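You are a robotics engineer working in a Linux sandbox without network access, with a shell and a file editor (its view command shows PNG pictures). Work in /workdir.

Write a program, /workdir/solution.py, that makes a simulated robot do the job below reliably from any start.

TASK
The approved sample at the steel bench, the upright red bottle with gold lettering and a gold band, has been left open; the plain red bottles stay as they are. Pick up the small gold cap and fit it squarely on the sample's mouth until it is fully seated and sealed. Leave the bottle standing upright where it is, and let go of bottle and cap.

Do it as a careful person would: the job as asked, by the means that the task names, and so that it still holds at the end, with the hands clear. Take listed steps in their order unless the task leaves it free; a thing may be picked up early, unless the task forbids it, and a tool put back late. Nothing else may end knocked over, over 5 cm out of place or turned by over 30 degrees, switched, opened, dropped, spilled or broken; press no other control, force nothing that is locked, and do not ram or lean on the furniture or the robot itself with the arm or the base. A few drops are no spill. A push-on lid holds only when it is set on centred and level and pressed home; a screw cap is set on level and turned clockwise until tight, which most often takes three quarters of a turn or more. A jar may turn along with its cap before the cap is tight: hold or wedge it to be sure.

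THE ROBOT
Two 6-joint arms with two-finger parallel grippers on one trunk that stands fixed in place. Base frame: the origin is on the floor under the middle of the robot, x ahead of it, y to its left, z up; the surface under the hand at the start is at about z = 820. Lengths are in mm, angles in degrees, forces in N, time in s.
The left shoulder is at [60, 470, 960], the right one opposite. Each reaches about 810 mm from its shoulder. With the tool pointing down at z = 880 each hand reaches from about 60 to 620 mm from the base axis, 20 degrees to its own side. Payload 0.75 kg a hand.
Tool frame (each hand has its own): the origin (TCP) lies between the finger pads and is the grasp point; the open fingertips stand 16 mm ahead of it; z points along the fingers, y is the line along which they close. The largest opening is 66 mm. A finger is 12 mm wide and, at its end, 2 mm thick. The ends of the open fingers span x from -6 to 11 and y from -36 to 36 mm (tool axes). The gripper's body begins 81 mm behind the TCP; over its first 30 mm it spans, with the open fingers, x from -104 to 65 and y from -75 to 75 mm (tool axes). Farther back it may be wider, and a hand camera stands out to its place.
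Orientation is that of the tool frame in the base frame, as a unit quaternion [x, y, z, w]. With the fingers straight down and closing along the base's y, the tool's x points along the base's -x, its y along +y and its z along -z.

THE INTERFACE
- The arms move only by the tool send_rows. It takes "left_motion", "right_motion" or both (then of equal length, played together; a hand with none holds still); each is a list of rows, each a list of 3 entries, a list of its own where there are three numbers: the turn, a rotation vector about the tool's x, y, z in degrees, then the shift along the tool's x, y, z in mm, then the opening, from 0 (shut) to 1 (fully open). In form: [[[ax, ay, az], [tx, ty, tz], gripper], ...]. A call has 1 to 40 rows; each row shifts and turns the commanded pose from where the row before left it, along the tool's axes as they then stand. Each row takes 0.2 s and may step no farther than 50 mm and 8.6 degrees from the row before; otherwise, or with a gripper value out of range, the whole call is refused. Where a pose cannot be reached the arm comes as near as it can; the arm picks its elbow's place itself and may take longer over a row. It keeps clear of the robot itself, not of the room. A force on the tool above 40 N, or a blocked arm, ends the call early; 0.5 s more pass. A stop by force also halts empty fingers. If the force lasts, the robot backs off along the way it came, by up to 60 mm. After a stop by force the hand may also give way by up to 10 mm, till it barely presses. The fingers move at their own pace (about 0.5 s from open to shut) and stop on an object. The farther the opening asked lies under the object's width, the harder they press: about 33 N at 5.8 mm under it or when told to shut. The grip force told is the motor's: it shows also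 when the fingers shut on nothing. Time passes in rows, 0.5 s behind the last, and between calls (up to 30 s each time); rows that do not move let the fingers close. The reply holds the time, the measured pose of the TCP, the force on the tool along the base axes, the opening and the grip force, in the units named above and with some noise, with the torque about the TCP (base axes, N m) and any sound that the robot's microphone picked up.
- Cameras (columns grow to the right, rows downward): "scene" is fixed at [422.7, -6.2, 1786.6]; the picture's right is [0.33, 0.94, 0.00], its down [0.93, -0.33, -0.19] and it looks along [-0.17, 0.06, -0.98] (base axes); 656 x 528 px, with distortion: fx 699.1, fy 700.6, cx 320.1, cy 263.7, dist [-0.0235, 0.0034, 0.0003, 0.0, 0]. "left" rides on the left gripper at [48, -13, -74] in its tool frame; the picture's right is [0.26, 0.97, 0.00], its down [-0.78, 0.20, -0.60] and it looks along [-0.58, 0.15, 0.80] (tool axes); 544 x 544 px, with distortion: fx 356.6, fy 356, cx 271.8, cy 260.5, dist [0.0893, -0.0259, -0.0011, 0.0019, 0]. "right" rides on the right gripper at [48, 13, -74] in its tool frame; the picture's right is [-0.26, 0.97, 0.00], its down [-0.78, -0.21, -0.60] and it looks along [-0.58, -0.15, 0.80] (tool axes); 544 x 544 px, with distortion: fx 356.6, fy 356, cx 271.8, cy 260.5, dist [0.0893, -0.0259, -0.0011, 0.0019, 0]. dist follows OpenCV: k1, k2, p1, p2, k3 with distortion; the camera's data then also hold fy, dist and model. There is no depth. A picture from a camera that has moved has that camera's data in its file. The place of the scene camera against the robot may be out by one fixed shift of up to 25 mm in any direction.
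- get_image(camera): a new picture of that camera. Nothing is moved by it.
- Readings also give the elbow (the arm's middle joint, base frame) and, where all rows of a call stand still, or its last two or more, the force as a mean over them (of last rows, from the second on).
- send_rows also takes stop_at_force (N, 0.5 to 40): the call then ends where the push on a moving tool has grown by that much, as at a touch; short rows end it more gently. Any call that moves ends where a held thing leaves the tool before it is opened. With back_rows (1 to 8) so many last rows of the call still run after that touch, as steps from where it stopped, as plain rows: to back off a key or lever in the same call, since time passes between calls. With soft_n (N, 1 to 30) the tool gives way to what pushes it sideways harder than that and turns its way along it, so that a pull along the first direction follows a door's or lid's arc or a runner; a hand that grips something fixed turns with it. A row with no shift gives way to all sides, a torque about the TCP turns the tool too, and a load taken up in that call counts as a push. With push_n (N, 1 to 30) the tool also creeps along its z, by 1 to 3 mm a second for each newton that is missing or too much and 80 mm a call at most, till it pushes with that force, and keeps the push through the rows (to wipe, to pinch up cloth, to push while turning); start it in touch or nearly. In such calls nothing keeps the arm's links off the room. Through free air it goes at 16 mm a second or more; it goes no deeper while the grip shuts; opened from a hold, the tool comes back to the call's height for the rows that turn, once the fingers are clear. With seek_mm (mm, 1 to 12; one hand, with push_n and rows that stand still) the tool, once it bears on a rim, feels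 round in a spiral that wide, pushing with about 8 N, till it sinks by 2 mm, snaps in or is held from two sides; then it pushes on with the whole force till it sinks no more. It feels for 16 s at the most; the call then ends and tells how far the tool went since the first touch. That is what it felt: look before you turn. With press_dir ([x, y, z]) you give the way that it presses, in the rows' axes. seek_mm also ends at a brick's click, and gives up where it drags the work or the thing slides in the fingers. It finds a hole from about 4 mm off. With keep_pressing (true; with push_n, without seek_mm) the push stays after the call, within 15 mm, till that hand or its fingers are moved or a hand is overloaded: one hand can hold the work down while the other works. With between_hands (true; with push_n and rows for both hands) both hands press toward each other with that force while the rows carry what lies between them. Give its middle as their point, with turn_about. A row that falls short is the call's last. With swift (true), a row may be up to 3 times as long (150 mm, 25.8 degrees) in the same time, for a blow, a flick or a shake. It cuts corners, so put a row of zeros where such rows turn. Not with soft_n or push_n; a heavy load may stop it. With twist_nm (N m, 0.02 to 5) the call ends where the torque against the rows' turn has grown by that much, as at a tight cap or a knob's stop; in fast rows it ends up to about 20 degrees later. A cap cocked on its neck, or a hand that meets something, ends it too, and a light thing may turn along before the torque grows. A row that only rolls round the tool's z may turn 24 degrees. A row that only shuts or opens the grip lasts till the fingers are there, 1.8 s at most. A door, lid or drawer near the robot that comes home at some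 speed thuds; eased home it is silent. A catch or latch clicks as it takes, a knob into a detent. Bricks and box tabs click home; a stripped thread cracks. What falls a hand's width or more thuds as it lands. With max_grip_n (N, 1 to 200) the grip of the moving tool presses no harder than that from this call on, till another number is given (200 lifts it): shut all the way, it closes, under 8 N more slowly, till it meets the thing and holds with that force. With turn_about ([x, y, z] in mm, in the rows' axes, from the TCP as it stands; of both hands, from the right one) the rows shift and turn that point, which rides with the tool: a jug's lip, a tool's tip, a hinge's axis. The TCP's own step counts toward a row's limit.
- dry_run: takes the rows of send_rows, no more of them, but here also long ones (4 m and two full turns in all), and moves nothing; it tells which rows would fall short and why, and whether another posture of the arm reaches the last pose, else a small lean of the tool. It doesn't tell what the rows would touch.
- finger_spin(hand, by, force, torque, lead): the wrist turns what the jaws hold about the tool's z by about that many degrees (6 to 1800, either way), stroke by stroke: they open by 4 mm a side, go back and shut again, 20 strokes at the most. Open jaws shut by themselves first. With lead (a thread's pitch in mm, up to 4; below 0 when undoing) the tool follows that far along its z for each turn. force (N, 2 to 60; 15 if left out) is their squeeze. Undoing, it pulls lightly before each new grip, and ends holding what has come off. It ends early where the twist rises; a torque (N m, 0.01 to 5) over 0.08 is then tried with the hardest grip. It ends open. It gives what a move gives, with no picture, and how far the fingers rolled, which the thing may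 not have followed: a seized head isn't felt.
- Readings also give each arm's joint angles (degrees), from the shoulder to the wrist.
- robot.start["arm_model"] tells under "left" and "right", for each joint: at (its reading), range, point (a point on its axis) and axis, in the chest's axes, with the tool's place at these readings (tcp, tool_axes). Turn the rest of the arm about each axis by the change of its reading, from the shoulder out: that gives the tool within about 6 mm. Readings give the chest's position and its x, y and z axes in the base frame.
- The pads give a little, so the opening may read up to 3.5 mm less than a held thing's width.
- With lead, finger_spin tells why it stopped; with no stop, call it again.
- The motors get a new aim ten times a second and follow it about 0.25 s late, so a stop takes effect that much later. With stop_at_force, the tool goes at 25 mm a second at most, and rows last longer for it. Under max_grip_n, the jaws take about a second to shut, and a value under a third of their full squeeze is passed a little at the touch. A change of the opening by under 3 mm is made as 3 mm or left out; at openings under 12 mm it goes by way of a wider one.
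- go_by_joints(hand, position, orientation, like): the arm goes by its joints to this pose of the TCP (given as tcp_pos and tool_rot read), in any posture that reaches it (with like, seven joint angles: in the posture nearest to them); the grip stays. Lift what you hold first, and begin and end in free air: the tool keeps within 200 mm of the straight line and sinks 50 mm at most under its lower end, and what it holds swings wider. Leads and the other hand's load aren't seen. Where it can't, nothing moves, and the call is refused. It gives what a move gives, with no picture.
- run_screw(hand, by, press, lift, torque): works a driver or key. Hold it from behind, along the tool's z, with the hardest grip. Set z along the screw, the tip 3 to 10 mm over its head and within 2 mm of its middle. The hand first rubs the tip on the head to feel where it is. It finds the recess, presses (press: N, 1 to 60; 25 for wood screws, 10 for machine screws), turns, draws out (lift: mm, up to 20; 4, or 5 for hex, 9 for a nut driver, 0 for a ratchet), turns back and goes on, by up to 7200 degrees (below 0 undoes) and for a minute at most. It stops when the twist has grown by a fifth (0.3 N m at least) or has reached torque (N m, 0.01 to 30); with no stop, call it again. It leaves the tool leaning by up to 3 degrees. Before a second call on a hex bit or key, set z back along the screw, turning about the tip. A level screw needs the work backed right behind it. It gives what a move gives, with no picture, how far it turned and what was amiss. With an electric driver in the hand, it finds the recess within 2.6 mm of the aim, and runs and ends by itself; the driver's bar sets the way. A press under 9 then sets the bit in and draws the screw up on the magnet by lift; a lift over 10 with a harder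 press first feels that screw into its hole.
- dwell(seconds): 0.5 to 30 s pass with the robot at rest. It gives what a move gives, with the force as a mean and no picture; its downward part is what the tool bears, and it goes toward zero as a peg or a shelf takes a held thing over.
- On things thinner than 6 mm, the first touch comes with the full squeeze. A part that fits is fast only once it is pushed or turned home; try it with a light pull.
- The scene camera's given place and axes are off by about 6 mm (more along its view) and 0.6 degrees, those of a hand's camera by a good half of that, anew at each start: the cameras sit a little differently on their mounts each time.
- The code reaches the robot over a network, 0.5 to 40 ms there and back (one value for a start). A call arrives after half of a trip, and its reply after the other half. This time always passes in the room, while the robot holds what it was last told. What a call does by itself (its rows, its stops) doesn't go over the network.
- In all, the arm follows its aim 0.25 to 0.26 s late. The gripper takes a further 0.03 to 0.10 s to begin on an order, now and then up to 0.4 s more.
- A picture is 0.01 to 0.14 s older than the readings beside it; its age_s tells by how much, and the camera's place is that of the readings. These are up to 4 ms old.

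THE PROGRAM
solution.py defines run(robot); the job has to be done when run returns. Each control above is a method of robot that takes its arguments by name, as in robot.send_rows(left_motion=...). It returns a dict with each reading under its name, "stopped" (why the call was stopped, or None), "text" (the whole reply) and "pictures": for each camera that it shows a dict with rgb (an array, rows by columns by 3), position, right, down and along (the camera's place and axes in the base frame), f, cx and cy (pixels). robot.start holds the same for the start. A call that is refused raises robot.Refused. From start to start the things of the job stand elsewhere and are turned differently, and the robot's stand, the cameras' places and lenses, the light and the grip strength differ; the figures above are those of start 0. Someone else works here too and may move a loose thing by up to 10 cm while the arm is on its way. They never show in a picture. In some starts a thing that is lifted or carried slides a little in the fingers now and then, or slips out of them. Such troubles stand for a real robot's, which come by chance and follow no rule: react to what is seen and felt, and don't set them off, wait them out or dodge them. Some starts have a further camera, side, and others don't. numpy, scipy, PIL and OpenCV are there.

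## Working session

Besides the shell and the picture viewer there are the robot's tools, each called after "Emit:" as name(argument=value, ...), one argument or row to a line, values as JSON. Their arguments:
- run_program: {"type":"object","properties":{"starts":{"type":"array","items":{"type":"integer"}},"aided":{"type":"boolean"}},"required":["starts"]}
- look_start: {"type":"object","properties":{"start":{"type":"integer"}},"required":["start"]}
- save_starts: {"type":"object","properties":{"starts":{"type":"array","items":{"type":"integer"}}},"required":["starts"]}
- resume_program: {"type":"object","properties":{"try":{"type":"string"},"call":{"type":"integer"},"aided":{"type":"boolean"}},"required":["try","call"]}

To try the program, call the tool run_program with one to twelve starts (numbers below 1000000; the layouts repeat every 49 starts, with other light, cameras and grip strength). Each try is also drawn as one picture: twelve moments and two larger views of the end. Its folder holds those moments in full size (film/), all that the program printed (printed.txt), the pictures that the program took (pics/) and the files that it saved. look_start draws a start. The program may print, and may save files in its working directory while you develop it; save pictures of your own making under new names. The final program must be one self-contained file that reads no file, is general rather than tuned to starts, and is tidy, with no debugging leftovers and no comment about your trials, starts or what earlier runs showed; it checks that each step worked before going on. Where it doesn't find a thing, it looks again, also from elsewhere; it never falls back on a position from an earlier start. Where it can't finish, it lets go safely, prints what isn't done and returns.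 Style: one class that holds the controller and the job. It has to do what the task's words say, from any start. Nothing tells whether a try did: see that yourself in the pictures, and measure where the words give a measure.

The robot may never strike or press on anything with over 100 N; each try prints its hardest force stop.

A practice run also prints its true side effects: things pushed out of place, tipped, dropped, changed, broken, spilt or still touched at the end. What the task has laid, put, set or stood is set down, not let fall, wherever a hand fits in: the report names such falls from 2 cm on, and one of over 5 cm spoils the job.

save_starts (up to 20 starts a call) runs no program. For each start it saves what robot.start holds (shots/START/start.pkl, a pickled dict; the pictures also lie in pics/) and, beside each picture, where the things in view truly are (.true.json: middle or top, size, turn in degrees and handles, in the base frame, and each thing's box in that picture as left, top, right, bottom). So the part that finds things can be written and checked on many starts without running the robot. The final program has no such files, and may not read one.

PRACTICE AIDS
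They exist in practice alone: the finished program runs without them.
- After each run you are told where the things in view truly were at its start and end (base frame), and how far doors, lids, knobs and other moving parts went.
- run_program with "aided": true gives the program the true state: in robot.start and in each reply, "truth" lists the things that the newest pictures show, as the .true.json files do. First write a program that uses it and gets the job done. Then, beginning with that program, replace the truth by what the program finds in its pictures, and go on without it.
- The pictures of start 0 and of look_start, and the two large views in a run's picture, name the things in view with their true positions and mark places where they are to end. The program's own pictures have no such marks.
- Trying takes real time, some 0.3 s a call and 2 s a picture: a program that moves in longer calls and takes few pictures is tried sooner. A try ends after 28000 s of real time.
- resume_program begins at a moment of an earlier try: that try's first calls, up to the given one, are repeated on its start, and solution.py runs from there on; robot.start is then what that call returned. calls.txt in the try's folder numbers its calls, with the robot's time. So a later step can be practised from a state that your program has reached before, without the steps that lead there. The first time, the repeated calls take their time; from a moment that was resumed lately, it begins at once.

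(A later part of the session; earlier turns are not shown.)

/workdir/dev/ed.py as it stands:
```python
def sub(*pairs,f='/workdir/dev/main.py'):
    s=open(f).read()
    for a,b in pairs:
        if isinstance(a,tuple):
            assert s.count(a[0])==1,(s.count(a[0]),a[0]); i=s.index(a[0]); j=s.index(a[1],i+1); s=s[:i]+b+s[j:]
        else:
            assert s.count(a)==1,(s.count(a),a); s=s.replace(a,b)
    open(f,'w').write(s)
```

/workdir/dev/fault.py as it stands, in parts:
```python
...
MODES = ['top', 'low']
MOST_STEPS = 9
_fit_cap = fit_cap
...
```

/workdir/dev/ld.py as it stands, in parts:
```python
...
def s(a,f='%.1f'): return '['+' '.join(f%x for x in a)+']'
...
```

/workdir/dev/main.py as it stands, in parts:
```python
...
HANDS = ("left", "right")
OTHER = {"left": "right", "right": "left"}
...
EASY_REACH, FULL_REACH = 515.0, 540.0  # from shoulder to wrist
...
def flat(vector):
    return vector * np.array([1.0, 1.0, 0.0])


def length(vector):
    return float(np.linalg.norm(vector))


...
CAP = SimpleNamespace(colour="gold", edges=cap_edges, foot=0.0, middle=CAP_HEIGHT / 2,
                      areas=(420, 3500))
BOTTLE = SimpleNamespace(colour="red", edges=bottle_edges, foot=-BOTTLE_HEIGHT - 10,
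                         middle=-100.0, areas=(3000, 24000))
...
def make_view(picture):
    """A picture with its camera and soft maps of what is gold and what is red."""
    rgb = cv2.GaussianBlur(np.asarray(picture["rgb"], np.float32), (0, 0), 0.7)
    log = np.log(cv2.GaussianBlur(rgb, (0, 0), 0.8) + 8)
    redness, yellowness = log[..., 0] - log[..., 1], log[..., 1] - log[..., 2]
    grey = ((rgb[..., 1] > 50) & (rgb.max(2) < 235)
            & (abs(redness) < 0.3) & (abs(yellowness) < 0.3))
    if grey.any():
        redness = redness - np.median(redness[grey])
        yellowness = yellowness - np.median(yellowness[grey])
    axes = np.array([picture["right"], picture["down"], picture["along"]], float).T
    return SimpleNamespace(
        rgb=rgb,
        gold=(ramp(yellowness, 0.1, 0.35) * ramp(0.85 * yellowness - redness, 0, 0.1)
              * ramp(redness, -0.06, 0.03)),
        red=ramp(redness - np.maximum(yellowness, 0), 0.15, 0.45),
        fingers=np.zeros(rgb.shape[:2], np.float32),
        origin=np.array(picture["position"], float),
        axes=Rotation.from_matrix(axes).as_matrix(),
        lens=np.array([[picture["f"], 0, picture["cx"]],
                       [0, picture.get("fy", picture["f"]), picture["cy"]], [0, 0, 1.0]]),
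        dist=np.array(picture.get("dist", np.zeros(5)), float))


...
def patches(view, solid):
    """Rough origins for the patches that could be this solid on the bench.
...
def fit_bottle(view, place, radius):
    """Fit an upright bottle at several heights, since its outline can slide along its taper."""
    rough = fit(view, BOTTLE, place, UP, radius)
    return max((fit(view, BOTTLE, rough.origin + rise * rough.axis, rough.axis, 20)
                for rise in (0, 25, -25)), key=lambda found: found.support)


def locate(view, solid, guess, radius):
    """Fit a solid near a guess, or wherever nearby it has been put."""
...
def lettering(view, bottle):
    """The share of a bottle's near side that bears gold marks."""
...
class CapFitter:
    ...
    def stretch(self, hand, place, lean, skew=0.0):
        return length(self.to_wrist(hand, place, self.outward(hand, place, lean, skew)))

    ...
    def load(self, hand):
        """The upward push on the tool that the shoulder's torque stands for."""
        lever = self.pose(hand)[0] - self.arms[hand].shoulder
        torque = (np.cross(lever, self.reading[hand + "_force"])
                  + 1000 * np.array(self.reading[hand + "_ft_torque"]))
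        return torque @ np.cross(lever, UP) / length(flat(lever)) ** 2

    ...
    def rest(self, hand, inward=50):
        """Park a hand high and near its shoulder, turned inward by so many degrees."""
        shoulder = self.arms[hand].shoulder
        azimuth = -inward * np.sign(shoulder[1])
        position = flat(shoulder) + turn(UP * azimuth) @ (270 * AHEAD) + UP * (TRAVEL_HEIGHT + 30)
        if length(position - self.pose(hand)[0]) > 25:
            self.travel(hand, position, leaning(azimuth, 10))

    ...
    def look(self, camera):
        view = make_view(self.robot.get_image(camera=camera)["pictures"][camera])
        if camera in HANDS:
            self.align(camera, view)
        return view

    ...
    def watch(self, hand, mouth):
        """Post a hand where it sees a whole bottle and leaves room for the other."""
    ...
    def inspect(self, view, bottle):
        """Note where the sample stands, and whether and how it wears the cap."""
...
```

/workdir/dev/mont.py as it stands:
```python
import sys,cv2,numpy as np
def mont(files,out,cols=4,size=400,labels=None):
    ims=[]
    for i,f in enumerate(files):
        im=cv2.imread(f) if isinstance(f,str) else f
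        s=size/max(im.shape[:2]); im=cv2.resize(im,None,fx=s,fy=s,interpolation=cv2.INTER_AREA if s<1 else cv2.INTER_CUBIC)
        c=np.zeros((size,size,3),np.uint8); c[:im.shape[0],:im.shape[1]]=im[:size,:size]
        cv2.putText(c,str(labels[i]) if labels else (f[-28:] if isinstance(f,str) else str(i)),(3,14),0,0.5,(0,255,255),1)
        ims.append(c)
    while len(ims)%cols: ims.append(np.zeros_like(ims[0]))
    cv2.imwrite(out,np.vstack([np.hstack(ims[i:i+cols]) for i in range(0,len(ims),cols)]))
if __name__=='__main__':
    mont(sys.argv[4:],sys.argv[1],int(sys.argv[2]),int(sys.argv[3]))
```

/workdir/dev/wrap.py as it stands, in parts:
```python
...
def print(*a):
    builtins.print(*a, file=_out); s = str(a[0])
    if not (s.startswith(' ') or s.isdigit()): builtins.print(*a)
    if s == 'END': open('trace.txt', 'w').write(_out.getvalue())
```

```bash
cd /workdir/dev; cat > e.py <<'EOF'
from ed import sub
sub((('    def sightings(self, solid):','    def ask_watcher'),'''    def candidates(self, camera, solid):
        view = self.look(camera)
        return [place for place in filter(self.within_reach, patches(view, solid))
                if solid is CAP or fit_bottle(view, place, 40).support > 0.4]

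    def sightings(self, solid):
        """Places where a solid may stand: by the fixed cameras, then by the hands."""
        for camera in self.fixed_cameras:
            yield self.candidates(camera, solid)
        for azimuth, hand in product((50, 20, -10), HANDS):
            self.rest(OTHER[hand])
            self.rest(hand, azimuth)
            for camera in [hand] + self.fixed_cameras * (azimuth < 0):
                yield self.candidates(camera, solid)

'''),
(('    def find_sample(self):','    def inspect'),'''    def spot_bottle(self, hand, place):
        """Look closely for a bottle near a place, and anew if it stands off to one side."""
        for _ in range(2):
            self.watch(hand, place)
            view = self.look(hand)
            bottle = locate(view, BOTTLE, place, 40)
            if bottle is None or length(bottle.origin - place) < 50:
                break
            place = bottle.origin
        return view, bottle

    def find_sample(self):
        """Tell the sample from the plain bottles by its gold marks."""
        for places in self.sightings(BOTTLE):
            for place in sorted(places, key=lambda place: length(flat(place))):
                for hand in reversed(HANDS):
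                    if self.stretch(hand, place, 55) > FULL_REACH + 90:
                        continue
                    view, bottle = self.spot_bottle(hand, place)
                    if bottle and lettering(view, bottle) > 0.02:
                        self.plain_bottles = [spot for spot in places if spot is not place]
                        self.inspect(view, bottle)
                        return
                    self.rest(hand)
        raise RuntimeError("the sample bottle is not found")

'''))
EOF
python e.py; awk 'length>100' main.py; cd ..; cat > dev/hb.py <<'EOF'
from show import *
# hand cameras at rest: is the sample a candidate?
for run in sorted(sum([glob.glob('runs/'+a) for a in sys.argv[1:]],[])):
    try: L,F=load(run)
    except Exception: continue
    k=0
    for r in L:
        if r['tag']!='pic' or not r.get('bot') or 'file' not in r: continue
        (c,p),=r['pics'].items()
        if c not in M.HANDS or p['position'][2]<1190 or abs(p['position'][1])<250: continue
        k+=1
        if k>6: break
        v=view(L,r['n']);true=np.array(r['bot']['centre'])+[0,0,104]
        print(run[5:],r['n'],c,s(v.origin,'%.0f'),['%s %.2f'%(s((q-true)[:2],'%.0f'),M.fit_bottle(v,q,40).support) for q in M.patches(v,M.BOTTLE)])
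EOF
python dev/hb.py '02[23]*' '01[5-9]*' | head -40
```

```text
017_start81 123 left [188 296 1207] ['[347 434] 0.00', '[30 -17] 0.77', '[400 282] 0.80']
017_start81 125 right [184 -300 1212] ['[11 18] 0.81', '[377 918] 0.40', '[530 895] 0.38']
017_start81 127 left [260 382 1207] []
017_start81 130 right [256 -383 1210] []
017_start81 137 left [277 496 1203] ['[534 1003] 0.56', '[497 1200] 0.52']
017_start81 140 right [272 -494 1209] []Traceback (most recent call last):
  File "/workdir/dev/hb.py", line 13, in <module>
    v=view(L,r['n']);true=np.array(r['bot']['centre'])+[0,0,104]
  File "/workdir/dev/show.py", line 10, in view
    for p,rd in [(dict(L[0]['pics'][h],rgb=cv2.imread(d+'/000_%s.png'%h)[...,::-1]),L[0])]+[(picture(r),r['reading']) for r in L if r['tag']=='pic' and h in r['pics']][:1]:
                       ~~~~~~~~~~~~^^^
KeyError: 'left'
```

```bash
cd /workdir; sed -i "s/^MODES = .*/MODES = ['top', 'low', 'near', 'hover', 'moved']/; s/^MOST_STEPS = 9/MOST_STEPS = 12/" dev/fault.py; cat dev/main.py dev/wrap.py dev/fault.py > solution.py; cp dev/main.py dev/main_v25.py
```

```text
(no output)
```

Emit:
run_program(
  starts=[766901,54572,164670,118905,390053,570374,428177,191120],
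  aided=true,
)

```text
start 766901: the program ran to its end; ended at 88 s after 60 calls; force stops 0; side effects: none; picture: runs/025_start766901/film.png
truly, at the start (base frame, mm): approved sample bottle middle [390.0, -78.0, 942.0], turned -90.0 degrees; bench scale tare button middle [294.0, -133.0, 839.0], slid to -0.0 (shut 0.0, open 2.0); bench scale middle [380.0, -78.0, 829.0], turned -90.0 degrees; gold bottle cap middle [450.0, 122.0, 833.0], turned -90.0 degrees
truly, at the end (base frame, mm): approved sample bottle middle [390.0, -78.0, 942.0], turned -90.0 degrees; gold bottle cap middle [390.0, -78.0, 1037.0], turned -107.0 degrees; bench scale tare button middle [294.0, -133.0, 839.0], slid to -0.0 (shut 0.0, open 2.0); bench scale middle [380.0, -78.0, 829.0], turned -90.0 degrees; plain red bottle middle [575.0, 342.0, 924.0], turned -10.0 degrees; gold band decal middle [533.0, -305.0, 820.0], its own corners [[517.0, -231.0, 820.0], [523.0, -381.0, 820.0], [549.0, -380.0, 820.0], [543.0, -230.0, 820.0]], 100% lying open
truly, parts that move: bench scale tare button slides from 0 (shut) to 2 (open) mm: -0 at the start, -0 to -0 on the way, -0 at the end; conveyor main switch turns from 0 (shut) to 90 (open) degrees: 90 at the start, 90 to 90 on the way, 90 at the end; speed dial turns from 0 (shut) to 180 (open) degrees: 90 at the start, 90 to 90 on the way, 90 at the end; green start key slides from 0 (shut) to 6 (open) mm: -0 at the start, -0 to -0 on the way, -0 at the end; red stop key slides from 0 (shut) to 6 (open) mm: -0 at the start, -0 to -0 on the way, -0 at the end
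MODE moved
ADV cap ([450.0, 122.0, 833.0], 0)
ADV cap ([390.0, -78.0, 1037.0], 0)
Done: the cap is seated on the sample.
END t 87.7 calls 61 snapped True dips O presses 0 TRUE rel [  0.    0.  -22.5] tilt 0 0 maxtilt 0 stops 0

start 54572: the program ran to its end; ended at 127 s after 83 calls; force stops 0; side effects: none; picture: runs/025_start54572/film.png
truly, at the start (base frame, mm): approved sample bottle middle [440.0, -29.0, 942.0], turned -90.0 degrees; bench scale tare button middle [344.0, -84.0, 839.0], slid to -0.0 (shut 0.0, open 2.0); bench scale middle [430.0, -29.0, 829.0], turned -90.0 degrees; gold bottle cap middle [500.0, 171.0, 833.0], turned -90.0 degrees
truly, at the end (base frame, mm): approved sample bottle middle [440.0, -29.0, 942.0], turned -90.0 degrees; gold bottle cap middle [440.0, -29.0, 1037.0], turned -108.0 degrees; bench scale tare button middle [344.0, -84.0, 839.0], slid to -0.0 (shut 0.0, open 2.0); bench scale middle [430.0, -29.0, 829.0], turned -90.0 degrees
truly, parts that move: bench scale tare button slides from 0 (shut) to 2 (open) mm: -0 at the start, -0 to -0 on the way, -0 at the end; conveyor main switch turns from 0 (shut) to 90 (open) degrees: 90 at the start, 90 to 90 on the way, 90 at the end; speed dial turns from 0 (shut) to 180 (open) degrees: 90 at the start, 90 to 90 on the way, 90 at the end; green start key slides from 0 (shut) to 6 (open) mm: -0 at the start, -0 to -0 on the way, -0 at the end; red stop key slides from 0 (shut) to 6 (open) mm: -0 at the start, -0 to -0 on the way, -0 at the end; emergency stop slides from 0 (shut) to 9 (open) mm: 0 at the start, 0 to 0 on the way, 0 at the end
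MODE low
ADV cap ([500.0, 171.0, 833.0], 0)
Setback: the cap slipped out of the fingers
ADV cap ([467.0, 184.0, 833.0], 0)
ADV cap ([440.0, -29.0, 1037.0], 0)
Done: the cap is seated on the sample.
END t 126.7 calls 84 snapped True dips O presses 0 TRUE rel [  0.    0.  -22.5] tilt 0 0 maxtilt 0 stops 0

start 164670: the program ran to its end; ended at 244 s after 164 calls; force stops 1, the hardest at 40 N; side effects: sample bottle/cap tipped; sample bottle/cap is still touched; picture: runs/025_start164670/film.png
truly, at the start (base frame, mm): approved sample bottle middle [440.0, 92.0, 942.0], turned -90.0 degrees; gold bottle cap middle [500.0, 292.0, 833.0], turned -90.0 degrees; bench scale middle [430.0, 92.0, 829.0], turned -90.0 degrees; bench scale tare button middle [344.0, 37.0, 839.0], slid to -0.0 (shut 0.0, open 2.0)
truly, at the end (base frame, mm): approved sample bottle middle [440.0, 92.0, 942.0], turned -90.0 degrees; gold bottle cap middle [479.0, 384.0, 952.0], turned 75.0 degrees; green rubber squeegee middle [610.0, 402.0, 822.0], turned -102.0 degrees; plain red bottle middle [625.0, 512.0, 924.0], turned -10.0 degrees; plain red bottle middle [741.0, 422.0, 924.0], turned -90.0 degrees; plain red bottle middle [740.0, 527.0, 924.0], turned -50.0 degrees; steel water bowl middle [723.0, 219.0, 850.0], turned -105.0 degrees; bench scale middle [430.0, 92.0, 829.0], turned -90.0 degrees; water spray trigger middle [690.0, 685.0, 1000.0], turned to -0.0 degrees (shut 0.0, open 20.0); water spray middle [720.0, 680.0, 932.0], turned -10.0 degrees; bench scale tare button middle [344.0, 37.0, 839.0], slid to -0.0 (shut 0.0, open 2.0)
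truly, parts that move: bench scale tare button slides from 0 (shut) to 2 (open) mm: -0 at the start, -0 to -0 on the way, -0 at the end; water spray trigger turns from 0 (shut) to 20 (open) degrees: -0 at the start, -0 to -0 on the way, -0 at the end
MODE top
ADV cap ([500.0, 292.0, 833.0], 0)
Setback: the cap slipped out of the fingers
ADV cap ([655.0, 343.0, 839.0], 90)
Setback: the gold cap is not found within reach
ADV cap ([655.0, 343.0, 839.0], 90)
Setback: the cap is not where it was
ADV cap ([655.0, 343.0, 839.0], 90)
ADV cap ([505.0, 370.0, 839.0], 90)
Setback: it found no way there; nothing moved
ADV cap ([480.0, 383.0, 943.0], 90)
Setback: it found no way there; nothing moved
ADV cap ([479.0, 384.0, 952.0], 91)
Setback: it found no way there; nothing moved
ADV cap ([479.0, 384.0, 952.0], 91)
Setback: it found no way there; nothing moved
ADV cap ([479.0, 384.0, 952.0], 91)
Setback: it found no way there; nothing moved
ADV cap ([479.0, 384.0, 952.0], 91)
Setback: it found no way there; nothing moved
ADV cap ([479.0, 384.0, 952.0], 91)
Setback: it found no way there; nothing moved
ADV cap ([479.0, 384.0, 952.0], 91)
Setback: it found no way there; nothing moved
Setback: it found no way there; nothing moved
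Not done: the cap is not on the sample.
END t 243.3 calls 147 snapped False dips [] presses 0 TRUE rel [  39.   292.  -107.5] tilt 91 0 maxtilt 0 stops 1

start 118905: the program ran to its end; ended at 380 s after 291 calls; force stops 0; side effects: sample bottle/cap tipped; sample bottle/cap is still touched; picture: runs/025_start118905/film.png
truly, at the start (base frame, mm): approved sample bottle middle [344.0, -150.0, 942.0], turned -90.0 degrees; bench scale tare button middle [248.0, -205.0, 839.0], slid to -0.0 (shut 0.0, open 2.0); bench scale middle [334.0, -150.0, 829.0], turned -90.0 degrees; plain red bottle middle [529.0, 270.0, 924.0], turned -10.0 degrees; water spray trigger middle [640.0, 635.0, 1000.0], turned to -0.0 degrees (shut 0.0, open 20.0); gold band decal middle [533.0, -255.0, 820.0], its own corners [[517.0, -181.0, 820.0], [523.0, -331.0, 820.0], [549.0, -330.0, 820.0], [543.0, -180.0, 820.0]], 100% lying open; gold bottle cap middle [404.0, 50.0, 833.0], turned -90.0 degrees; gold band decal middle [576.0, -255.0, 820.0], its own corners [[563.0, -180.0, 820.0], [563.0, -330.0, 820.0], [589.0, -330.0, 820.0], [589.0, -180.0, 820.0]], 100% lying open
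truly, at the end (base frame, mm): approved sample bottle middle [344.0, -150.0, 942.0], turned -90.0 degrees; bench scale tare button middle [248.0, -205.0, 839.0], slid to -0.0 (shut 0.0, open 2.0); bench scale middle [334.0, -150.0, 829.0], turned -90.0 degrees; plain red bottle middle [529.0, 270.0, 924.0], turned -10.0 degrees; gold bottle cap middle [22.0, 118.0, 846.0], turned -145.0 degrees; green rubber squeegee middle [514.0, 160.0, 822.0], turned -102.0 degrees; gold band decal middle [533.0, -255.0, 820.0], its own corners [[517.0, -181.0, 820.0], [523.0, -331.0, 820.0], [549.0, -330.0, 820.0], [543.0, -180.0, 820.0]], 100% lying open
truly, parts that move: bench scale tare button slides from 0 (shut) to 2 (open) mm: -0 at the start, -0 to -0 on the way, -0 at the end; water spray trigger turns from 0 (shut) to 20 (open) degrees: -0 at the start, -0 to -0 on the way, -0 at the end; conveyor main switch turns from 0 (shut) to 90 (open) degrees: 90 at the start, 90 to 90 on the way, 90 at the end; speed dial turns from 0 (shut) to 180 (open) degrees: 90 at the start, 90 to 90 on the way, 90 at the end; green start key slides from 0 (shut) to 6 (open) mm: -0 at the start, -0 to -0 on the way, -0 at the end
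MODE top
ADV cap ([404.0, 50.0, 833.0], 0)
Setback: the cap slipped out of the fingers
ADV cap ([22.0, 118.0, 846.0], 180)
Setback: the gold cap is not found within reach
ADV cap ([22.0, 118.0, 846.0], 180)
Setback: the gold cap is not found within reach
ADV cap ([22.0, 118.0, 846.0], 180)
Setback: the gold cap is not found within reach
ADV cap ([22.0, 118.0, 846.0], 180)
Setback: the gold cap is not found within reach
ADV cap ([22.0, 118.0, 846.0], 180)
Setback: the gold cap is not found within reach
ADV cap ([22.0, 118.0, 846.0], 180)
Setback: the gold cap is not found within reach
ADV cap ([22.0, 118.0, 846.0], 180)
Setback: the gold cap is not found within reach
ADV cap ([22.0, 118.0, 846.0], 180)
Setback: the gold cap is not found within reach
ADV cap ([22.0, 118.0, 846.0], 180)
Setback: the gold cap is not found within reach
ADV cap ([22.0, 118.0, 846.0], 180)
Setback: the gold cap is not found within reach
ADV cap ([22.0, 118.0, 846.0], 180)
Setback: the gold cap is not found within reach
Not done: the cap is not on the sample.
END t 379.6 calls 292 snapped False dips [] presses 0 TRUE rel [-322.   268.  -213.5] tilt 180 0 maxtilt 0 stops 0

start 390053: the program ran to its end; ended at 132 s after 96 calls; force stops 0; side effects: none; picture: runs/025_start390053/film.png
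truly, at the start (base frame, mm): approved sample bottle middle [340.0, -58.0, 942.0], turned -90.0 degrees; bench scale tare button middle [244.0, -113.0, 839.0], slid to -0.0 (shut 0.0, open 2.0); bench scale middle [330.0, -58.0, 829.0], turned -90.0 degrees; gold bottle cap middle [400.0, 142.0, 833.0], turned -90.0 degrees; gold band decal middle [483.0, -255.0, 820.0], its own corners [[467.0, -181.0, 820.0], [473.0, -331.0, 820.0], [499.0, -330.0, 820.0], [493.0, -180.0, 820.0]], 100% lying open; plain red bottle middle [525.0, 362.0, 924.0], turned -10.0 degrees; green rubber squeegee middle [510.0, 252.0, 822.0], turned -102.0 degrees; gold band decal middle [526.0, -255.0, 820.0], its own corners [[513.0, -180.0, 820.0], [513.0, -330.0, 820.0], [539.0, -330.0, 820.0], [539.0, -180.0, 820.0]], 100% lying open
truly, at the end (base frame, mm): approved sample bottle middle [340.0, -58.0, 942.0], turned -90.0 degrees; gold bottle cap middle [340.0, -58.0, 1037.0], turned -112.0 degrees; bench scale tare button middle [244.0, -113.0, 839.0], slid to -0.0 (shut 0.0, open 2.0); bench scale middle [330.0, -58.0, 829.0], turned -90.0 degrees; plain red bottle middle [525.0, 362.0, 924.0], turned -10.0 degrees; gold band decal middle [483.0, -255.0, 820.0], its own corners [[467.0, -181.0, 820.0], [473.0, -331.0, 820.0], [499.0, -330.0, 820.0], [493.0, -180.0, 820.0]], 100% lying open; green rubber squeegee middle [510.0, 252.0, 822.0], turned -102.0 degrees; gold band decal middle [526.0, -255.0, 820.0], its own corners [[513.0, -180.0, 820.0], [513.0, -330.0, 820.0], [539.0, -330.0, 820.0], [539.0, -180.0, 820.0]], 100% lying open; film with spare decals middle [528.0, -285.0, 820.0], its own corners [[460.0, -165.0, 820.0], [460.0, -405.0, 820.0], [595.0, -405.0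, 820.0], [595.0, -165.0, 820.0]], 100% lying open; gold name decal middle [526.0, -372.0, 820.0], its own corners [[476.0, -357.0, 820.0], [478.0, -393.0, 820.0], [576.0, -388.0, 820.0], [574.0, -352.0, 820.0]], 100% lying open
truly, parts that move: bench scale tare button slides from 0 (shut) to 2 (open) mm: -0 at the start, -0 to -0 on the way, -0 at the end; conveyor main switch turns from 0 (shut) to 90 (open) degrees: 90 at the start, 90 to 90 on the way, 90 at the end; speed dial turns from 0 (shut) to 180 (open) degrees: 90 at the start, 90 to 90 on the way, 90 at the end; green start key slides from 0 (shut) to 6 (open) mm: -0 at the start, -0 to -0 on the way, -0 at the end; red stop key slides from 0 (shut) to 6 (open) mm: -0 at the start, -0 to -0 on the way, -0 at the end; emergency stop slides from 0 (shut) to 9 (open) mm: 0 at the start, 0 to 0 on the way, 0 at the end
MODE moved
ADV cap ([400.0, 142.0, 833.0], 0)
ADV cap ([340.0, -58.0, 1038.0], 0)
ADV cap ([340.0, -58.0, 1037.0], 0)
Done: the cap is seated on the sample.
END t 132.1 calls 97 snapped True dips O presses 1 TRUE rel [  0.    0.  -22.5] tilt 0 0 maxtilt 0 stops 0

start 570374: the program ran to its end; ended at 133 s after 91 calls; force stops 1, the hardest at 40 N; side effects: none; picture: runs/025_start570374/film.png
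truly, at the start (base frame, mm): approved sample bottle middle [340.0, -50.0, 942.0], turned -90.0 degrees; bench scale tare button middle [244.0, -105.0, 839.0], slid to -0.0 (shut 0.0, open 2.0); bench scale middle [330.0, -50.0, 829.0], turned -90.0 degrees; gold bottle cap middle [400.0, 150.0, 833.0], turned -90.0 degrees; gold band decal middle [483.0, -255.0, 820.0], its own corners [[467.0, -180.0, 820.0], [473.0, -330.0, 820.0], [499.0, -330.0, 820.0], [493.0, -180.0, 820.0]], 100% lying open; plain red bottle middle [525.0, 370.0, 924.0], turned -10.0 degrees; green rubber squeegee middle [510.0, 260.0, 822.0], turned -102.0 degrees; gold band decal middle [526.0, -255.0, 820.0], its own corners [[513.0, -180.0, 820.0], [513.0, -330.0, 820.0], [539.0, -330.0, 820.0], [539.0, -180.0, 820.0]], 100% lying open
truly, at the end (base frame, mm): approved sample bottle middle [339.0, -50.0, 942.0], turned -90.0 degrees; gold bottle cap middle [339.0, -50.0, 1037.0], turned -135.0 degrees; bench scale tare button middle [244.0, -105.0, 839.0], slid to -0.0 (shut 0.0, open 2.0); bench scale middle [330.0, -50.0, 829.0], turned -90.0 degrees; plain red bottle middle [525.0, 370.0, 924.0], turned -10.0 degrees; gold band decal middle [483.0, -255.0, 820.0], its own corners [[467.0, -180.0, 820.0], [473.0, -330.0, 820.0], [499.0, -330.0, 820.0], [493.0, -180.0, 820.0]], 100% lying open; green rubber squeegee middle [510.0, 260.0, 822.0], turned -102.0 degrees; gold band decal middle [526.0, -255.0, 820.0], its own corners [[513.0, -180.0, 820.0], [513.0, -330.0, 820.0], [539.0, -330.0, 820.0], [539.0, -180.0, 820.0]], 100% lying open; film with spare decals middle [528.0, -285.0, 820.0], its own corners [[461.0, -165.0, 820.0], [460.0, -405.0, 820.0], [595.0, -405.0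, 820.0], [596.0, -165.0, 820.0]], 100% lying open; gold name decal middle [526.0, -372.0, 820.0], its own corners [[476.0, -357.0, 820.0], [478.0, -393.0, 820.0], [576.0, -387.0, 820.0], [574.0, -351.0, 820.0]], 100% lying open
truly, parts that move: bench scale tare button slides from 0 (shut) to 2 (open) mm: -0 at the start, -0 to -0 on the way, -0 at the end; conveyor main switch turns from 0 (shut) to 90 (open) degrees: 90 at the start, 90 to 90 on the way, 90 at the end; speed dial turns from 0 (shut) to 180 (open) degrees: 90 at the start, 90 to 90 on the way, 90 at the end; green start key slides from 0 (shut) to 6 (open) mm: -0 at the start, -0 to -0 on the way, -0 at the end; red stop key slides from 0 (shut) to 6 (open) mm: -0 at the start, -0 to -0 on the way, -0 at the end
MODE hover
ADV cap ([400.0, 150.0, 833.0], 0)
Setback: the cap slipped out of the fingers
ADV cap ([345.0, -46.0, 1053.0], 26)
ADV cap ([339.0, -51.0, 1038.0], 0)
ADV cap ([339.0, -50.0, 1037.0], 0)
Done: the cap is seated on the sample.
END t 133.3 calls 92 snapped True dips [] presses 2 TRUE rel [  0.    0.  -22.5] tilt 0 0 maxtilt 6 stops 1

start 428177: the program ran to its end; ended at 94 s after 64 calls; force stops 0; side effects: none; picture: runs/025_start428177/film.png
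truly, at the start (base frame, mm): approved sample bottle middle [440.0, -54.0, 942.0], turned -90.0 degrees; bench scale tare button middle [344.0, -109.0, 839.0], slid to -0.0 (shut 0.0, open 2.0); bench scale middle [430.0, -54.0, 829.0], turned -90.0 degrees; gold bottle cap middle [500.0, 146.0, 833.0], turned -90.0 degrees
truly, at the end (base frame, mm): approved sample bottle middle [440.0, -54.0, 942.0], turned -90.0 degrees; gold bottle cap middle [440.0, -54.0, 1037.0], turned -105.0 degrees; bench scale tare button middle [344.0, -109.0, 839.0], slid to -0.0 (shut 0.0, open 2.0); bench scale middle [430.0, -54.0, 829.0], turned -90.0 degrees
truly, parts that move: bench scale tare button slides from 0 (shut) to 2 (open) mm: -0 at the start, -0 to -0 on the way, -0 at the end; conveyor main switch turns from 0 (shut) to 90 (open) degrees: 90 at the start, 90 to 90 on the way, 90 at the end; speed dial turns from 0 (shut) to 180 (open) degrees: 90 at the start, 90 to 90 on the way, 90 at the end; green start key slides from 0 (shut) to 6 (open) mm: -0 at the start, -0 to -0 on the way, -0 at the end; red stop key slides from 0 (shut) to 6 (open) mm: -0 at the start, -0 to -0 on the way, -0 at the end
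MODE moved
ADV cap ([500.0, 146.0, 833.0], 0)
ADV cap ([440.0, -54.0, 1037.0], 0)
Done: the cap is seated on the sample.
END t 94.3 calls 65 snapped True dips O presses 0 TRUE rel [  0.    0.  -22.5] tilt 0 0 maxtilt 0 stops 0

start 191120: the program ran to its end; ended at 92 s after 60 calls; force stops 0; side effects: none; picture: runs/025_start191120/film.png
truly, at the start (base frame, mm): approved sample bottle middle [390.0, -54.0, 942.0], turned -90.0 degrees; bench scale tare button middle [294.0, -109.0, 839.0], slid to -0.0 (shut 0.0, open 2.0); bench scale middle [380.0, -54.0, 829.0], turned -90.0 degrees; gold bottle cap middle [450.0, 146.0, 833.0], turned -90.0 degrees
truly, at the end (base frame, mm): approved sample bottle middle [390.0, -54.0, 942.0], turned -90.0 degrees; gold bottle cap middle [390.0, -54.0, 1037.0], turned -96.0 degrees; bench scale tare button middle [294.0, -109.0, 839.0], slid to -0.0 (shut 0.0, open 2.0); bench scale middle [380.0, -54.0, 829.0], turned -90.0 degrees; plain red bottle middle [575.0, 366.0, 924.0], turned -10.0 degrees; gold band decal middle [533.0, -305.0, 820.0], its own corners [[517.0, -230.0, 820.0], [523.0, -380.0, 820.0], [549.0, -380.0, 820.0], [543.0, -230.0, 820.0]], 100% lying open
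truly, parts that move: bench scale tare button slides from 0 (shut) to 2 (open) mm: -0 at the start, -0 to -0 on the way, -0 at the end; conveyor main switch turns from 0 (shut) to 90 (open) degrees: 90 at the start, 90 to 90 on the way, 90 at the end; speed dial turns from 0 (shut) to 180 (open) degrees: 90 at the start, 90 to 90 on the way, 90 at the end; green start key slides from 0 (shut) to 6 (open) mm: -0 at the start, -0 to -0 on the way, -0 at the end
MODE hover
ADV cap ([450.0, 146.0, 833.0], 0)
Setback: the cap slipped out of the fingers
ADV cap ([384.0, -57.0, 1053.0], 26)
ADV cap ([390.0, -54.0, 1037.0], 0)
Done: the cap is seated on the sample.
END t 92.4 calls 61 snapped True dips [] presses 1 TRUE rel [  0.    0.  -22.5] tilt 0 0 maxtilt 0 stops 0
```

```bash
cd /workdir; python dev/ld.py runs/025_start164670 50 146 | grep -v ' red \[' | cut -c1-250 | awk 'NR<200' | tail -120; tail -25 runs/025_start164670/calls.txt | cut -c1-250
```

```text
50 l move<travel [232.5 263.2 1140.3] F[-5 9 -10] L-5 w66 lag[0.1 0.2 -1.6 0.3 0.3 -0.5] T[215.0 251.0 -220.5] 90 0
51 r move<travel [322.3 -514.0 1142.0] F[-9 2 -10] L-4 w66 lag[-0.7 -0.2 -0.4 -0.2 -0.1 0.3] T[215.0 251.0 -220.5] 90 0
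54 r move<travel [234.8 -262.2 1138.0] F[-3 -8 -5] L-1 w66 lag[-0.1 0.1 -0.8 -0.1 -0.3 0.3] T[215.0 251.0 -220.5] 90 0
56 r move<travel [324.1 -48.4 1101.8] F[-8 -13 -8] L-5 w66 lag[-0.1 -0.4 -0.4 -0.3 -0.5 0.6] T[215.0 251.0 -220.5] 90 0
   57 r gold [436.7 97.8 1040.2] ax[-1.7 -1.4] 0.11  
   57 r gold [426.4 87.0 1073.1] ax[-0.2 -4.5] 0.14  
   capped False square False lettering 0.181
59 r move<travel [237.9 -260.4 1140.8] F[7 10 7] L0 w66 lag[-0.0 -2.0 0.6 0.0 0.3 0.2] T[215.0 251.0 -220.5] 90 0
61 l move<travel [498.2 329.3 1113.0] F[-16 6 -11] L-5 w66 lag[0.1 0.2 -1.3 0.2 0.0 0.1] T[215.0 251.0 -220.5] 90 0
62 l move<travel [509.1 324.4 901.6] F[3 -1 6] L6 w66 lag[0.4 -0.3 0.2 0.3 -0.3 -0.1] T[215.0 251.0 -220.5] 90 0
   63 l gold [705.3 343.0 804.4] ax[3.8 7.0] 0.42  
   63 l gold [706.8 343.2 803.8] ax[3.7 7.1] 0.42  
64 l move<rise [500.0 330.3 1114.3] F[-7 3 -11] L-8 w66 lag[-0.1 -1.5 -0.4 0.1 -0.5 -0.1] T[215.0 251.0 -220.5] 90 0
65 l move<travel [232.7 267.1 1138.9] F[8 -7 8] L2 w66 lag[-0.3 -0.4 -1.0 -0.2 0.4 0.0] T[215.0 251.0 -220.5] 90 0
67 l move<travel [316.0 379.7 1139.8] F[-11 2 -12] L-4 w66 lag[-0.8 -0.1 -0.7 -0.4 0.2 0.9] T[215.0 251.0 -220.5] 90 0
69 l move<travel [493.5 329.2 1107.6] F[-15 6 -10] L-6 w66 lag[-0.2 0.0 -1.2 0.1 0.0 0.1] T[215.0 251.0 -220.5] 90 0
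70 l move<travel [522.6 318.6 899.3] F[2 -1 6] L6 w66 lag[0.1 -0.2 -0.6 0.1 0.7 0.3] T[215.0 251.0 -220.5] 90 0
   71 l gold [697.6 343.4 805.2] ax[-11.3 3.8] 0.46  
72 l Jsend_by_joints<move [642.9 337.7 862.5] F[-19 7 8] L4 w65 lag[-0.3 -0.2 -0.9 0.3 -0.1 -0.5] T[215.0 251.0 -220.5] 90 0
   73 l gold [676.4 350.7 813.8] ax[4.6 5.2] 0.38  
   73 l gold [654.8 344.4 818.0] ax[0.0 0.0] 0.80 True 119.26939900212453
74 l Jsend_by_joints<move [605.2 344.6 1100.1] F[0 1 -8] L-7 w66 lag[0.0 -2.4 -1.0 0.0 0.3 -0.4] T[215.0 251.0 -220.5] 90 0
75 l move<travel [233.0 265.8 1147.1] F[5 -4 3] L-0 w66 lag[-0.5 -1.3 0.2 -0.2 -0.0 0.3] T[215.0 251.0 -220.5] 90 0
77 r move<travel [324.3 -50.7 1105.6] F[-9 -14 -8] L-3 w66 lag[0.2 -0.4 -0.1 -0.2 -0.7 0.4] T[215.0 251.0 -220.5] 90 0
   78 r gold [436.9 98.1 1040.3] ax[-0.8 -1.9] 0.11  
   78 r gold [419.9 79.9 1071.2] ax[-1.0 -8.3] 0.15  
   capped False square False lettering 0.183
80 r move<travel [230.9 -262.8 1141.6] F[7 10 8] L1 w66 lag[-0.8 -1.4 0.4 -0.6 0.1 1.1] T[215.0 251.0 -220.5] 90 0
81 l move<travel [490.9 323.5 1109.6] F[-15 5 -8] L-4 w66 lag[0.1 -0.2 -0.8 0.1 -0.3 0.5] T[215.0 251.0 -220.5] 90 0
82 l move<travel [520.8 315.1 901.9] F[4 -2 6] L5 w66 lag[0.1 -0.2 0.2 0.1 -0.1 0.3] T[215.0 251.0 -220.5] 90 0
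   83 l gold [651.7 344.0 820.0] ax[0.0 0.0] 0.73 True 119.06006300132908
84 l move<rise [492.9 324.1 1107.5] F[-2 2 -10] L-9 w66 lag[-0.0 -2.2 -0.3 0.2 -0.4 -0.4] T[215.0 251.0 -220.5] 90 0
85 l move<travel [336.8 400.1 1113.8] F[12 -5 6] L1 w66 lag[-0.0 -2.0 0.9 -0.0 -0.3 0.1] T[215.0 251.0 -220.5] 90 0
86 l move<travel [333.5 399.4 1038.5] F[10 -2 7] L3 w66 lag[-0.0 -1.3 0.7 0.1 -0.7 0.1] T[215.0 251.0 -220.5] 90 0
   87 l gold [657.2 341.7 820.9] ax[0.0 0.0] 0.88 True 114.99563488991778
88 l move<rise [333.5 398.0 1110.1] F[-10 4 -11] L-4 w66 lag[0.3 -0.0 -0.4 0.1 0.1 -0.4] T[215.0 251.0 -220.5] 90 0
89 l move<travel [500.7 338.5 1106.1] F[-16 6 -9] L-4 w66 lag[0.2 0.4 -1.7 0.1 0.1 -0.2] T[215.0 251.0 -220.5] 90 0
90 l move<travel [512.7 334.3 897.5] F[3 -1 6] L6 w66 lag[0.4 -0.3 0.4 0.1 -0.3 -0.3] T[215.0 251.0 -220.5] 90 0
   91 l gold [650.4 345.3 821.9] ax[0.0 0.0] 0.72 True 116.68181920195408
92 l move<approach [626.2 389.7 879.2] F[-19 1 0] L-2 w66 lag[0.3 -0.4 -0.8 0.1 -0.1 -0.4] T[215.0 251.0 -220.5] 90 0
   93 l gold [659.8 343.4 820.4] ax[0.0 0.0] 0.76 True 118.26511608699855
94 l move<approach [650.7 359.5 853.5] F[-21 5 0] L-3 w66 lag[-0.0 -0.4 -1.0 -0.0 0.2 0.0] T[215.0 251.0 -220.5] 90 0
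   95 l gold [657.9 344.2 820.2] ax[0.0 0.0] 0.73 True 118.45200060432349
96 l move<pick [660.2 350.6 851.2] F[-27 8 8] L3 w66 lag[-0.6 0.2 -0.5 -0.7 -0.6 0.6] T[215.0 251.0 -220.5] 90 0
97 l move<pick [660.4 350.2 851.1] F[-27 9 12] L6 w66 lag[-0.8 0.7 -0.4 -0.5 -0.7 0.2] T[215.0 251.0 -220.5] 90 0
98 l move<pick [660.4 349.8 851.2] F[-13 8 19] L14 w66 lag[-1.1 1.2 -0.3 -0.6 -0.7 0.5] T[215.0 251.0 -220.5] 90 0
99 l move<pick [660.5 349.5 851.1] F[0 6 28] L25 w66 lag[-1.2 1.7 0.7 -1.4 -1.2 0.4] T[215.0 251.0 -220.5] 90 0
100 l move<pick [661.1 349.8 851.7] F[3 -1 2] L2 w66 lag[-1.5 2.1 0.0 -2.6 -1.1 0.9] T[215.0 251.0 -220.5] 90 0 stops so far: 1, the hardest at 40 N stopped in row 3 (left hand): the force on the tool passed its limit at 40 N (the readings are from a
101 l set_opening<pick [661.5 350.0 852.1] F[-8 2 1] L-0 w36 lag[0.0 0.1 -0.2 -0.2 0.4 -0.2] T[228.0 255.0 -221.5] 88 0 stops so far: 1, the hardest at 40 N
102 l move<lift [647.6 362.2 883.2] F[22 -5 -4] L-0 w36 lag[0.1 -1.2 0.0 -0.0 -0.1 -0.2] T[214.0 267.0 -189.5] 88 0 stops so far: 1, the hardest at 40 N
103 l move<lift [645.0 357.1 947.4] F[-3 1 -9] L-8 w35 lag[-0.0 -1.1 -1.6 -0.4 0.7 -0.5] T[211.0 262.0 -125.5] 87 0 stops so far: 1, the hardest at 40 N
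104 l move<tumble [495.2 362.1 961.6] F[17 -3 1] L1 w35 lag[-0.2 -0.6 -0.2 -0.4 0.3 -0.0] T[62.0 268.0 -111.5] 77 0 stops so far: 1, the hardest at 40 N
105 l move<set_down [492.4 358.5 874.1] F[3 -1 6] L6 w35 lag[0.2 1.2 -0.3 0.3 0.5 0.0] T[59.0 263.0 -199.5] 78 0 stops so far: 1, the hardest at 40 N
106 l lower<set_down [492.1 358.8 872.6] F[4 1 6] L6 w35 lag[-0.0 1.3 -0.4 -0.1 0.4 0.0] T[58.0 264.0 -201.5] 78 0 stops so far: 1, the hardest at 40 N
107 l lower<set_down [493.1 359.0 869.1] F[4 -1 7] L7 w35 lag[0.3 1.2 -0.5 0.2 0.8 -0.1] T[60.0 264.0 -204.5] 78 0 stops so far: 1, the hardest at 40 N
108 l lower<set_down [493.7 361.0 866.3] F[4 -2 6] L6 w35 lag[0.2 1.3 -0.5 0.0 1.0 0.0] T[60.0 266.0 -207.5] 78 0 stops so far: 1, the hardest at 40 N
109 l lower<set_down [493.2 362.2 861.9] F[0 0 6] L5 w35 lag[0.2 1.1 -0.4 0.2 0.7 -0.1] T[59.0 267.0 -211.5] 78 0 stops so far: 1, the hardest at 40 N
110 l lower<set_down [494.2 362.6 859.2] F[4 -1 5] L6 w35 lag[0.1 1.0 -0.2 0.2 0.5 -0.1] T[60.0 267.0 -214.5] 78 0 stops so far: 1, the hardest at 40 N
111 l lower<set_down [494.6 362.6 856.3] F[3 1 6] L6 w35 lag[0.1 0.9 -0.1 0.3 0.6 -0.1] T[61.0 267.0 -217.5] 78 0 stops so far: 1, the hardest at 40 N
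112 l lower<set_down [493.4 362.6 855.0] F[-4 2 4] L4 w35 lag[0.0 1.2 -0.3 -0.2 0.6 -0.1] T[60.0 267.0 -218.5] 78 0 stops so far: 1, the hardest at 40 N
113 l lower<set_down [493.5 362.5 854.9] F[-6 3 10] L8 w35 lag[-0.1 1.6 -0.1 -0.1 0.1 0.1] T[60.0 267.0 -218.5] 78 0 stops so far: 1, the hardest at 40 N
114 l lower<set_down [494.4 362.4 854.5] F[-8 4 14] L11 w35 lag[-0.1 1.9 -0.1 -0.2 0.0 0.0] T[60.0 267.0 -218.5] 80 0 stops so far: 1, the hardest at 40 N
115 l let_go<set_down [495.3 363.2 854.8] F[-7 3 -4] L-5 w35 lag[-0.0 0.2 -0.7 -0.1 0.4 -0.2] T[62.0 268.0 -218.5] 80 0 stops so far: 1, the hardest at 40 N
116 l set_opening<let_go [495.1 362.6 854.9] F[-4 2 -2] L-3 w66 lag[-0.0 0.3 -0.8 -0.1 0.6 0.0] T[65.0 278.0 -220.5] 90 0 stops so far: 1, the hardest at 40 N
117 l move<lift [496.9 361.0 892.4] F[-1 -2 -10] L-10 w66 lag[0.0 -0.8 -1.0 -0.1 0.6 0.1] T[65.0 278.0 -220.5] 90 0 stops so far: 1, the hardest at 40 N
118 l move<rise [494.0 360.2 1110.6] F[-0 1 -9] L-8 w66 lag[0.2 0.1 -2.2 -0.0 1.4 -0.2] T[65.0 278.0 -220.5] 90 0 stops so far: 1, the hardest at 40 N
119 l move<travel [227.4 264.4 1139.1] F[5 -4 2] L-2 w66 lag[2.2 0.5 -1.2 0.3 0.8 -2.7] T[65.0 278.0 -220.5] 90 0 stops so far: 1, the hardest at 40 N
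121 r move<travel [323.5 -50.9 1110.8] F[-8 -14 -8] L-4 w66 lag[0.1 -0.1 0.3 0.1 -0.9 0.2] T[65.0 278.0 -220.5] 90 0 stops so far: 1, the hardest at 40 N
   122 r gold [437.1 99.3 1039.6] ax[0.5 -2.7] 0.11  
   122 r gold [420.1 80.0 1072.0] ax[-4.4 -10.4] 0.15  
   capped False square False lettering 0.179
124 r move<travel [233.6 -266.3 1142.3] F[6 9 8] L1 w66 lag[0.4 -0.7 0.3 0.2 0.2 -0.5] T[65.0 278.0 -220.5] 90 0 stops so far: 1, the hardest at 40 N
125 l move<travel [369.3 387.1 1110.5] F[-1 -1 5] L5 w66 lag[0.7 1.5 -0.9 0.2 0.8 -0.6] T[65.0 278.0 -220.5] 90 0 stops so far: 1, the hardest at 40 N
126 l move<travel [368.4 389.8 903.0] F[2 -0 7] L6 w66 lag[-0.0 1.9 -0.9 -0.2 0.8 -0.3] T[65.0 278.0 -220.5] 90 0 stops so far: 1, the hardest at 40 N
   127 l gold [513.1 372.5 817.1] ax[0.0 0.0] 0.85 True 162.65090447183812
128 l move<rise [364.4 388.3 1114.6] F[-2 1 -9] L-6 w66 lag[0.5 1.1 -1.9 0.2 0.5 -0.4] T[65.0 278.0 -220.5] 90 0 stops so far: 1, the hardest at 40 N
129 l move<travel [271.5 416.1 1112.3] F[10 -3 7] L2 w66 lag[-0.6 1.2 -0.7 -0.3 0.6 0.3] T[65.0 278.0 -220.5] 90 0 stops so far: 1, the hardest at 40 N
130 l move<travel [272.5 413.0 1034.0] F[6 -0 7] L4 w66 lag[-0.5 1.3 -0.7 -0.5 0.6 0.4] T[65.0 278.0 -220.5] 90 0 stops so far: 1, the hardest at 40 N
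   131 l gold [507.8 367.6 818.8] ax[0.0 0.0] 0.92 True 165.01107090359022
132 l move<rise [273.6 412.5 1109.5] F[-8 3 -11] L-3 w66 lag[-0.2 2.0 -1.7 -0.4 0.8 -0.1] T[65.0 278.0 -220.5] 90 0 stops so far: 1, the hardest at 40 N
133 l move<travel [376.5 383.7 1109.2] F[-11 3 -9] L-4 w66 lag[-0.2 1.7 -1.4 -0.1 0.4 0.2] T[65.0 278.0 -220.5] 90 0 stops so far: 1, the hardest at 40 N
134 l move<travel [375.8 381.9 895.6] F[2 0 7] L7 w66 lag[0.4 1.3 -0.6 0.4 1.3 -0.2] T[65.0 278.0 -220.5] 90 0 stops so far: 1, the hardest at 40 N
   135 l gold [511.6 372.9 817.7] ax[0.0 0.0] 0.85 True 162.8996219377722
136 l Jsend_by_joints<move [458.6 389.5 864.4] F[4 -2 7] L7 w66 lag[0.1 0.0 0.2 0.1 -0.6 -0.1] T[65.0 278.0 -220.5] 90 0 stops so far: 1, the hardest at 40 N
137 l move<approach [457.1 390.5 864.0] F[12 -3 -7] L-5 w66 lag[-0.2 -2.0 0.1 -0.5 0.1 0.2] T[65.0 278.0 -220.5] 90 0 stops so far: 1, the hardest at 40 N
138 l move<approach [459.7 389.7 874.8] F[12 -0 -6] L-4 w66 lag[0.1 -1.7 0.2 0.0 -0.2 -0.5] T[65.0 278.0 -220.5] 90 0 stops so far: 1, the hardest at 40 N
   139 l gold [510.6 376.4 819.8] ax[0.0 0.0] 0.72 True -1.6408324012721136
140 l move<approach [496.6 383.1 850.8] F[-12 1 6] L2 w66 lag[-0.4 -0.5 -0.6 -0.4 0.1 0.2] T[65.0 278.0 -220.5] 90 0 stops so far: 1, the hardest at 40 N
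   141 l gold [508.1 377.2 821.8] ax[0.0 0.0] 0.73 True 0.26870243047271875
142 l move<pick [507.9 376.1 845.0] F[-12 3 4] L2 w66 lag[0.1 -0.2 -0.8 0.1 0.0 -0.2] T[65.0 278.0 -220.5] 90 0 stops so far: 1, the hardest at 40 N
143 l set_opening<pick [508.6 376.9 844.4] F[-12 2 4] L2 w36 lag[0.0 -0.3 -0.6 0.2 -0.3 -0.4] T[65.0 281.0 -221.5] 90 0 stops so far: 1, the hardest at 40 N
144 l move<lift [482.3 384.5 877.8] F[13 -2 -10] L-6 w36 lag[-0.1 -1.8 -0.0 -0.1 -0.0 0.1] T[39.0 289.0 -187.5] 90 0 stops so far: 1, the hardest at 40 N
145 l Jsend_by_joints<move [482.2 384.0 948.3] F[0 3 -6] L-5 w36 lag[-0.0 -1.7 -0.9 0.2 0.3 0.1] T[40.0 291.0 -116.5] 90 0 stops so far: 1, the hardest at 40 N
122 203.5 s get_image
123 204.5 s get_image
124 207.3 s send_rows
125 209.7 s send_rows
126 212.0 s send_rows
127 212.0 s get_image
128 215.6 s send_rows
129 217.3 s send_rows
130 218.9 s send_rows
131 218.9 s get_image
132 221.6 s send_rows
133 223.4 s send_rows
134 226.0 s send_rows
135 226.0 s get_image
136 228.8 s go_by_joints
137 230.0 s send_rows
138 231.1 s send_rows
139 231.2 s get_image
140 233.9 s send_rows
141 234.0 s get_image
142 236.9 s send_rows
143 238.2 s send_rows
144 240.6 s send_rows
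145 242.0 s go_by_joints
146 243.3 s go_by_joints
```

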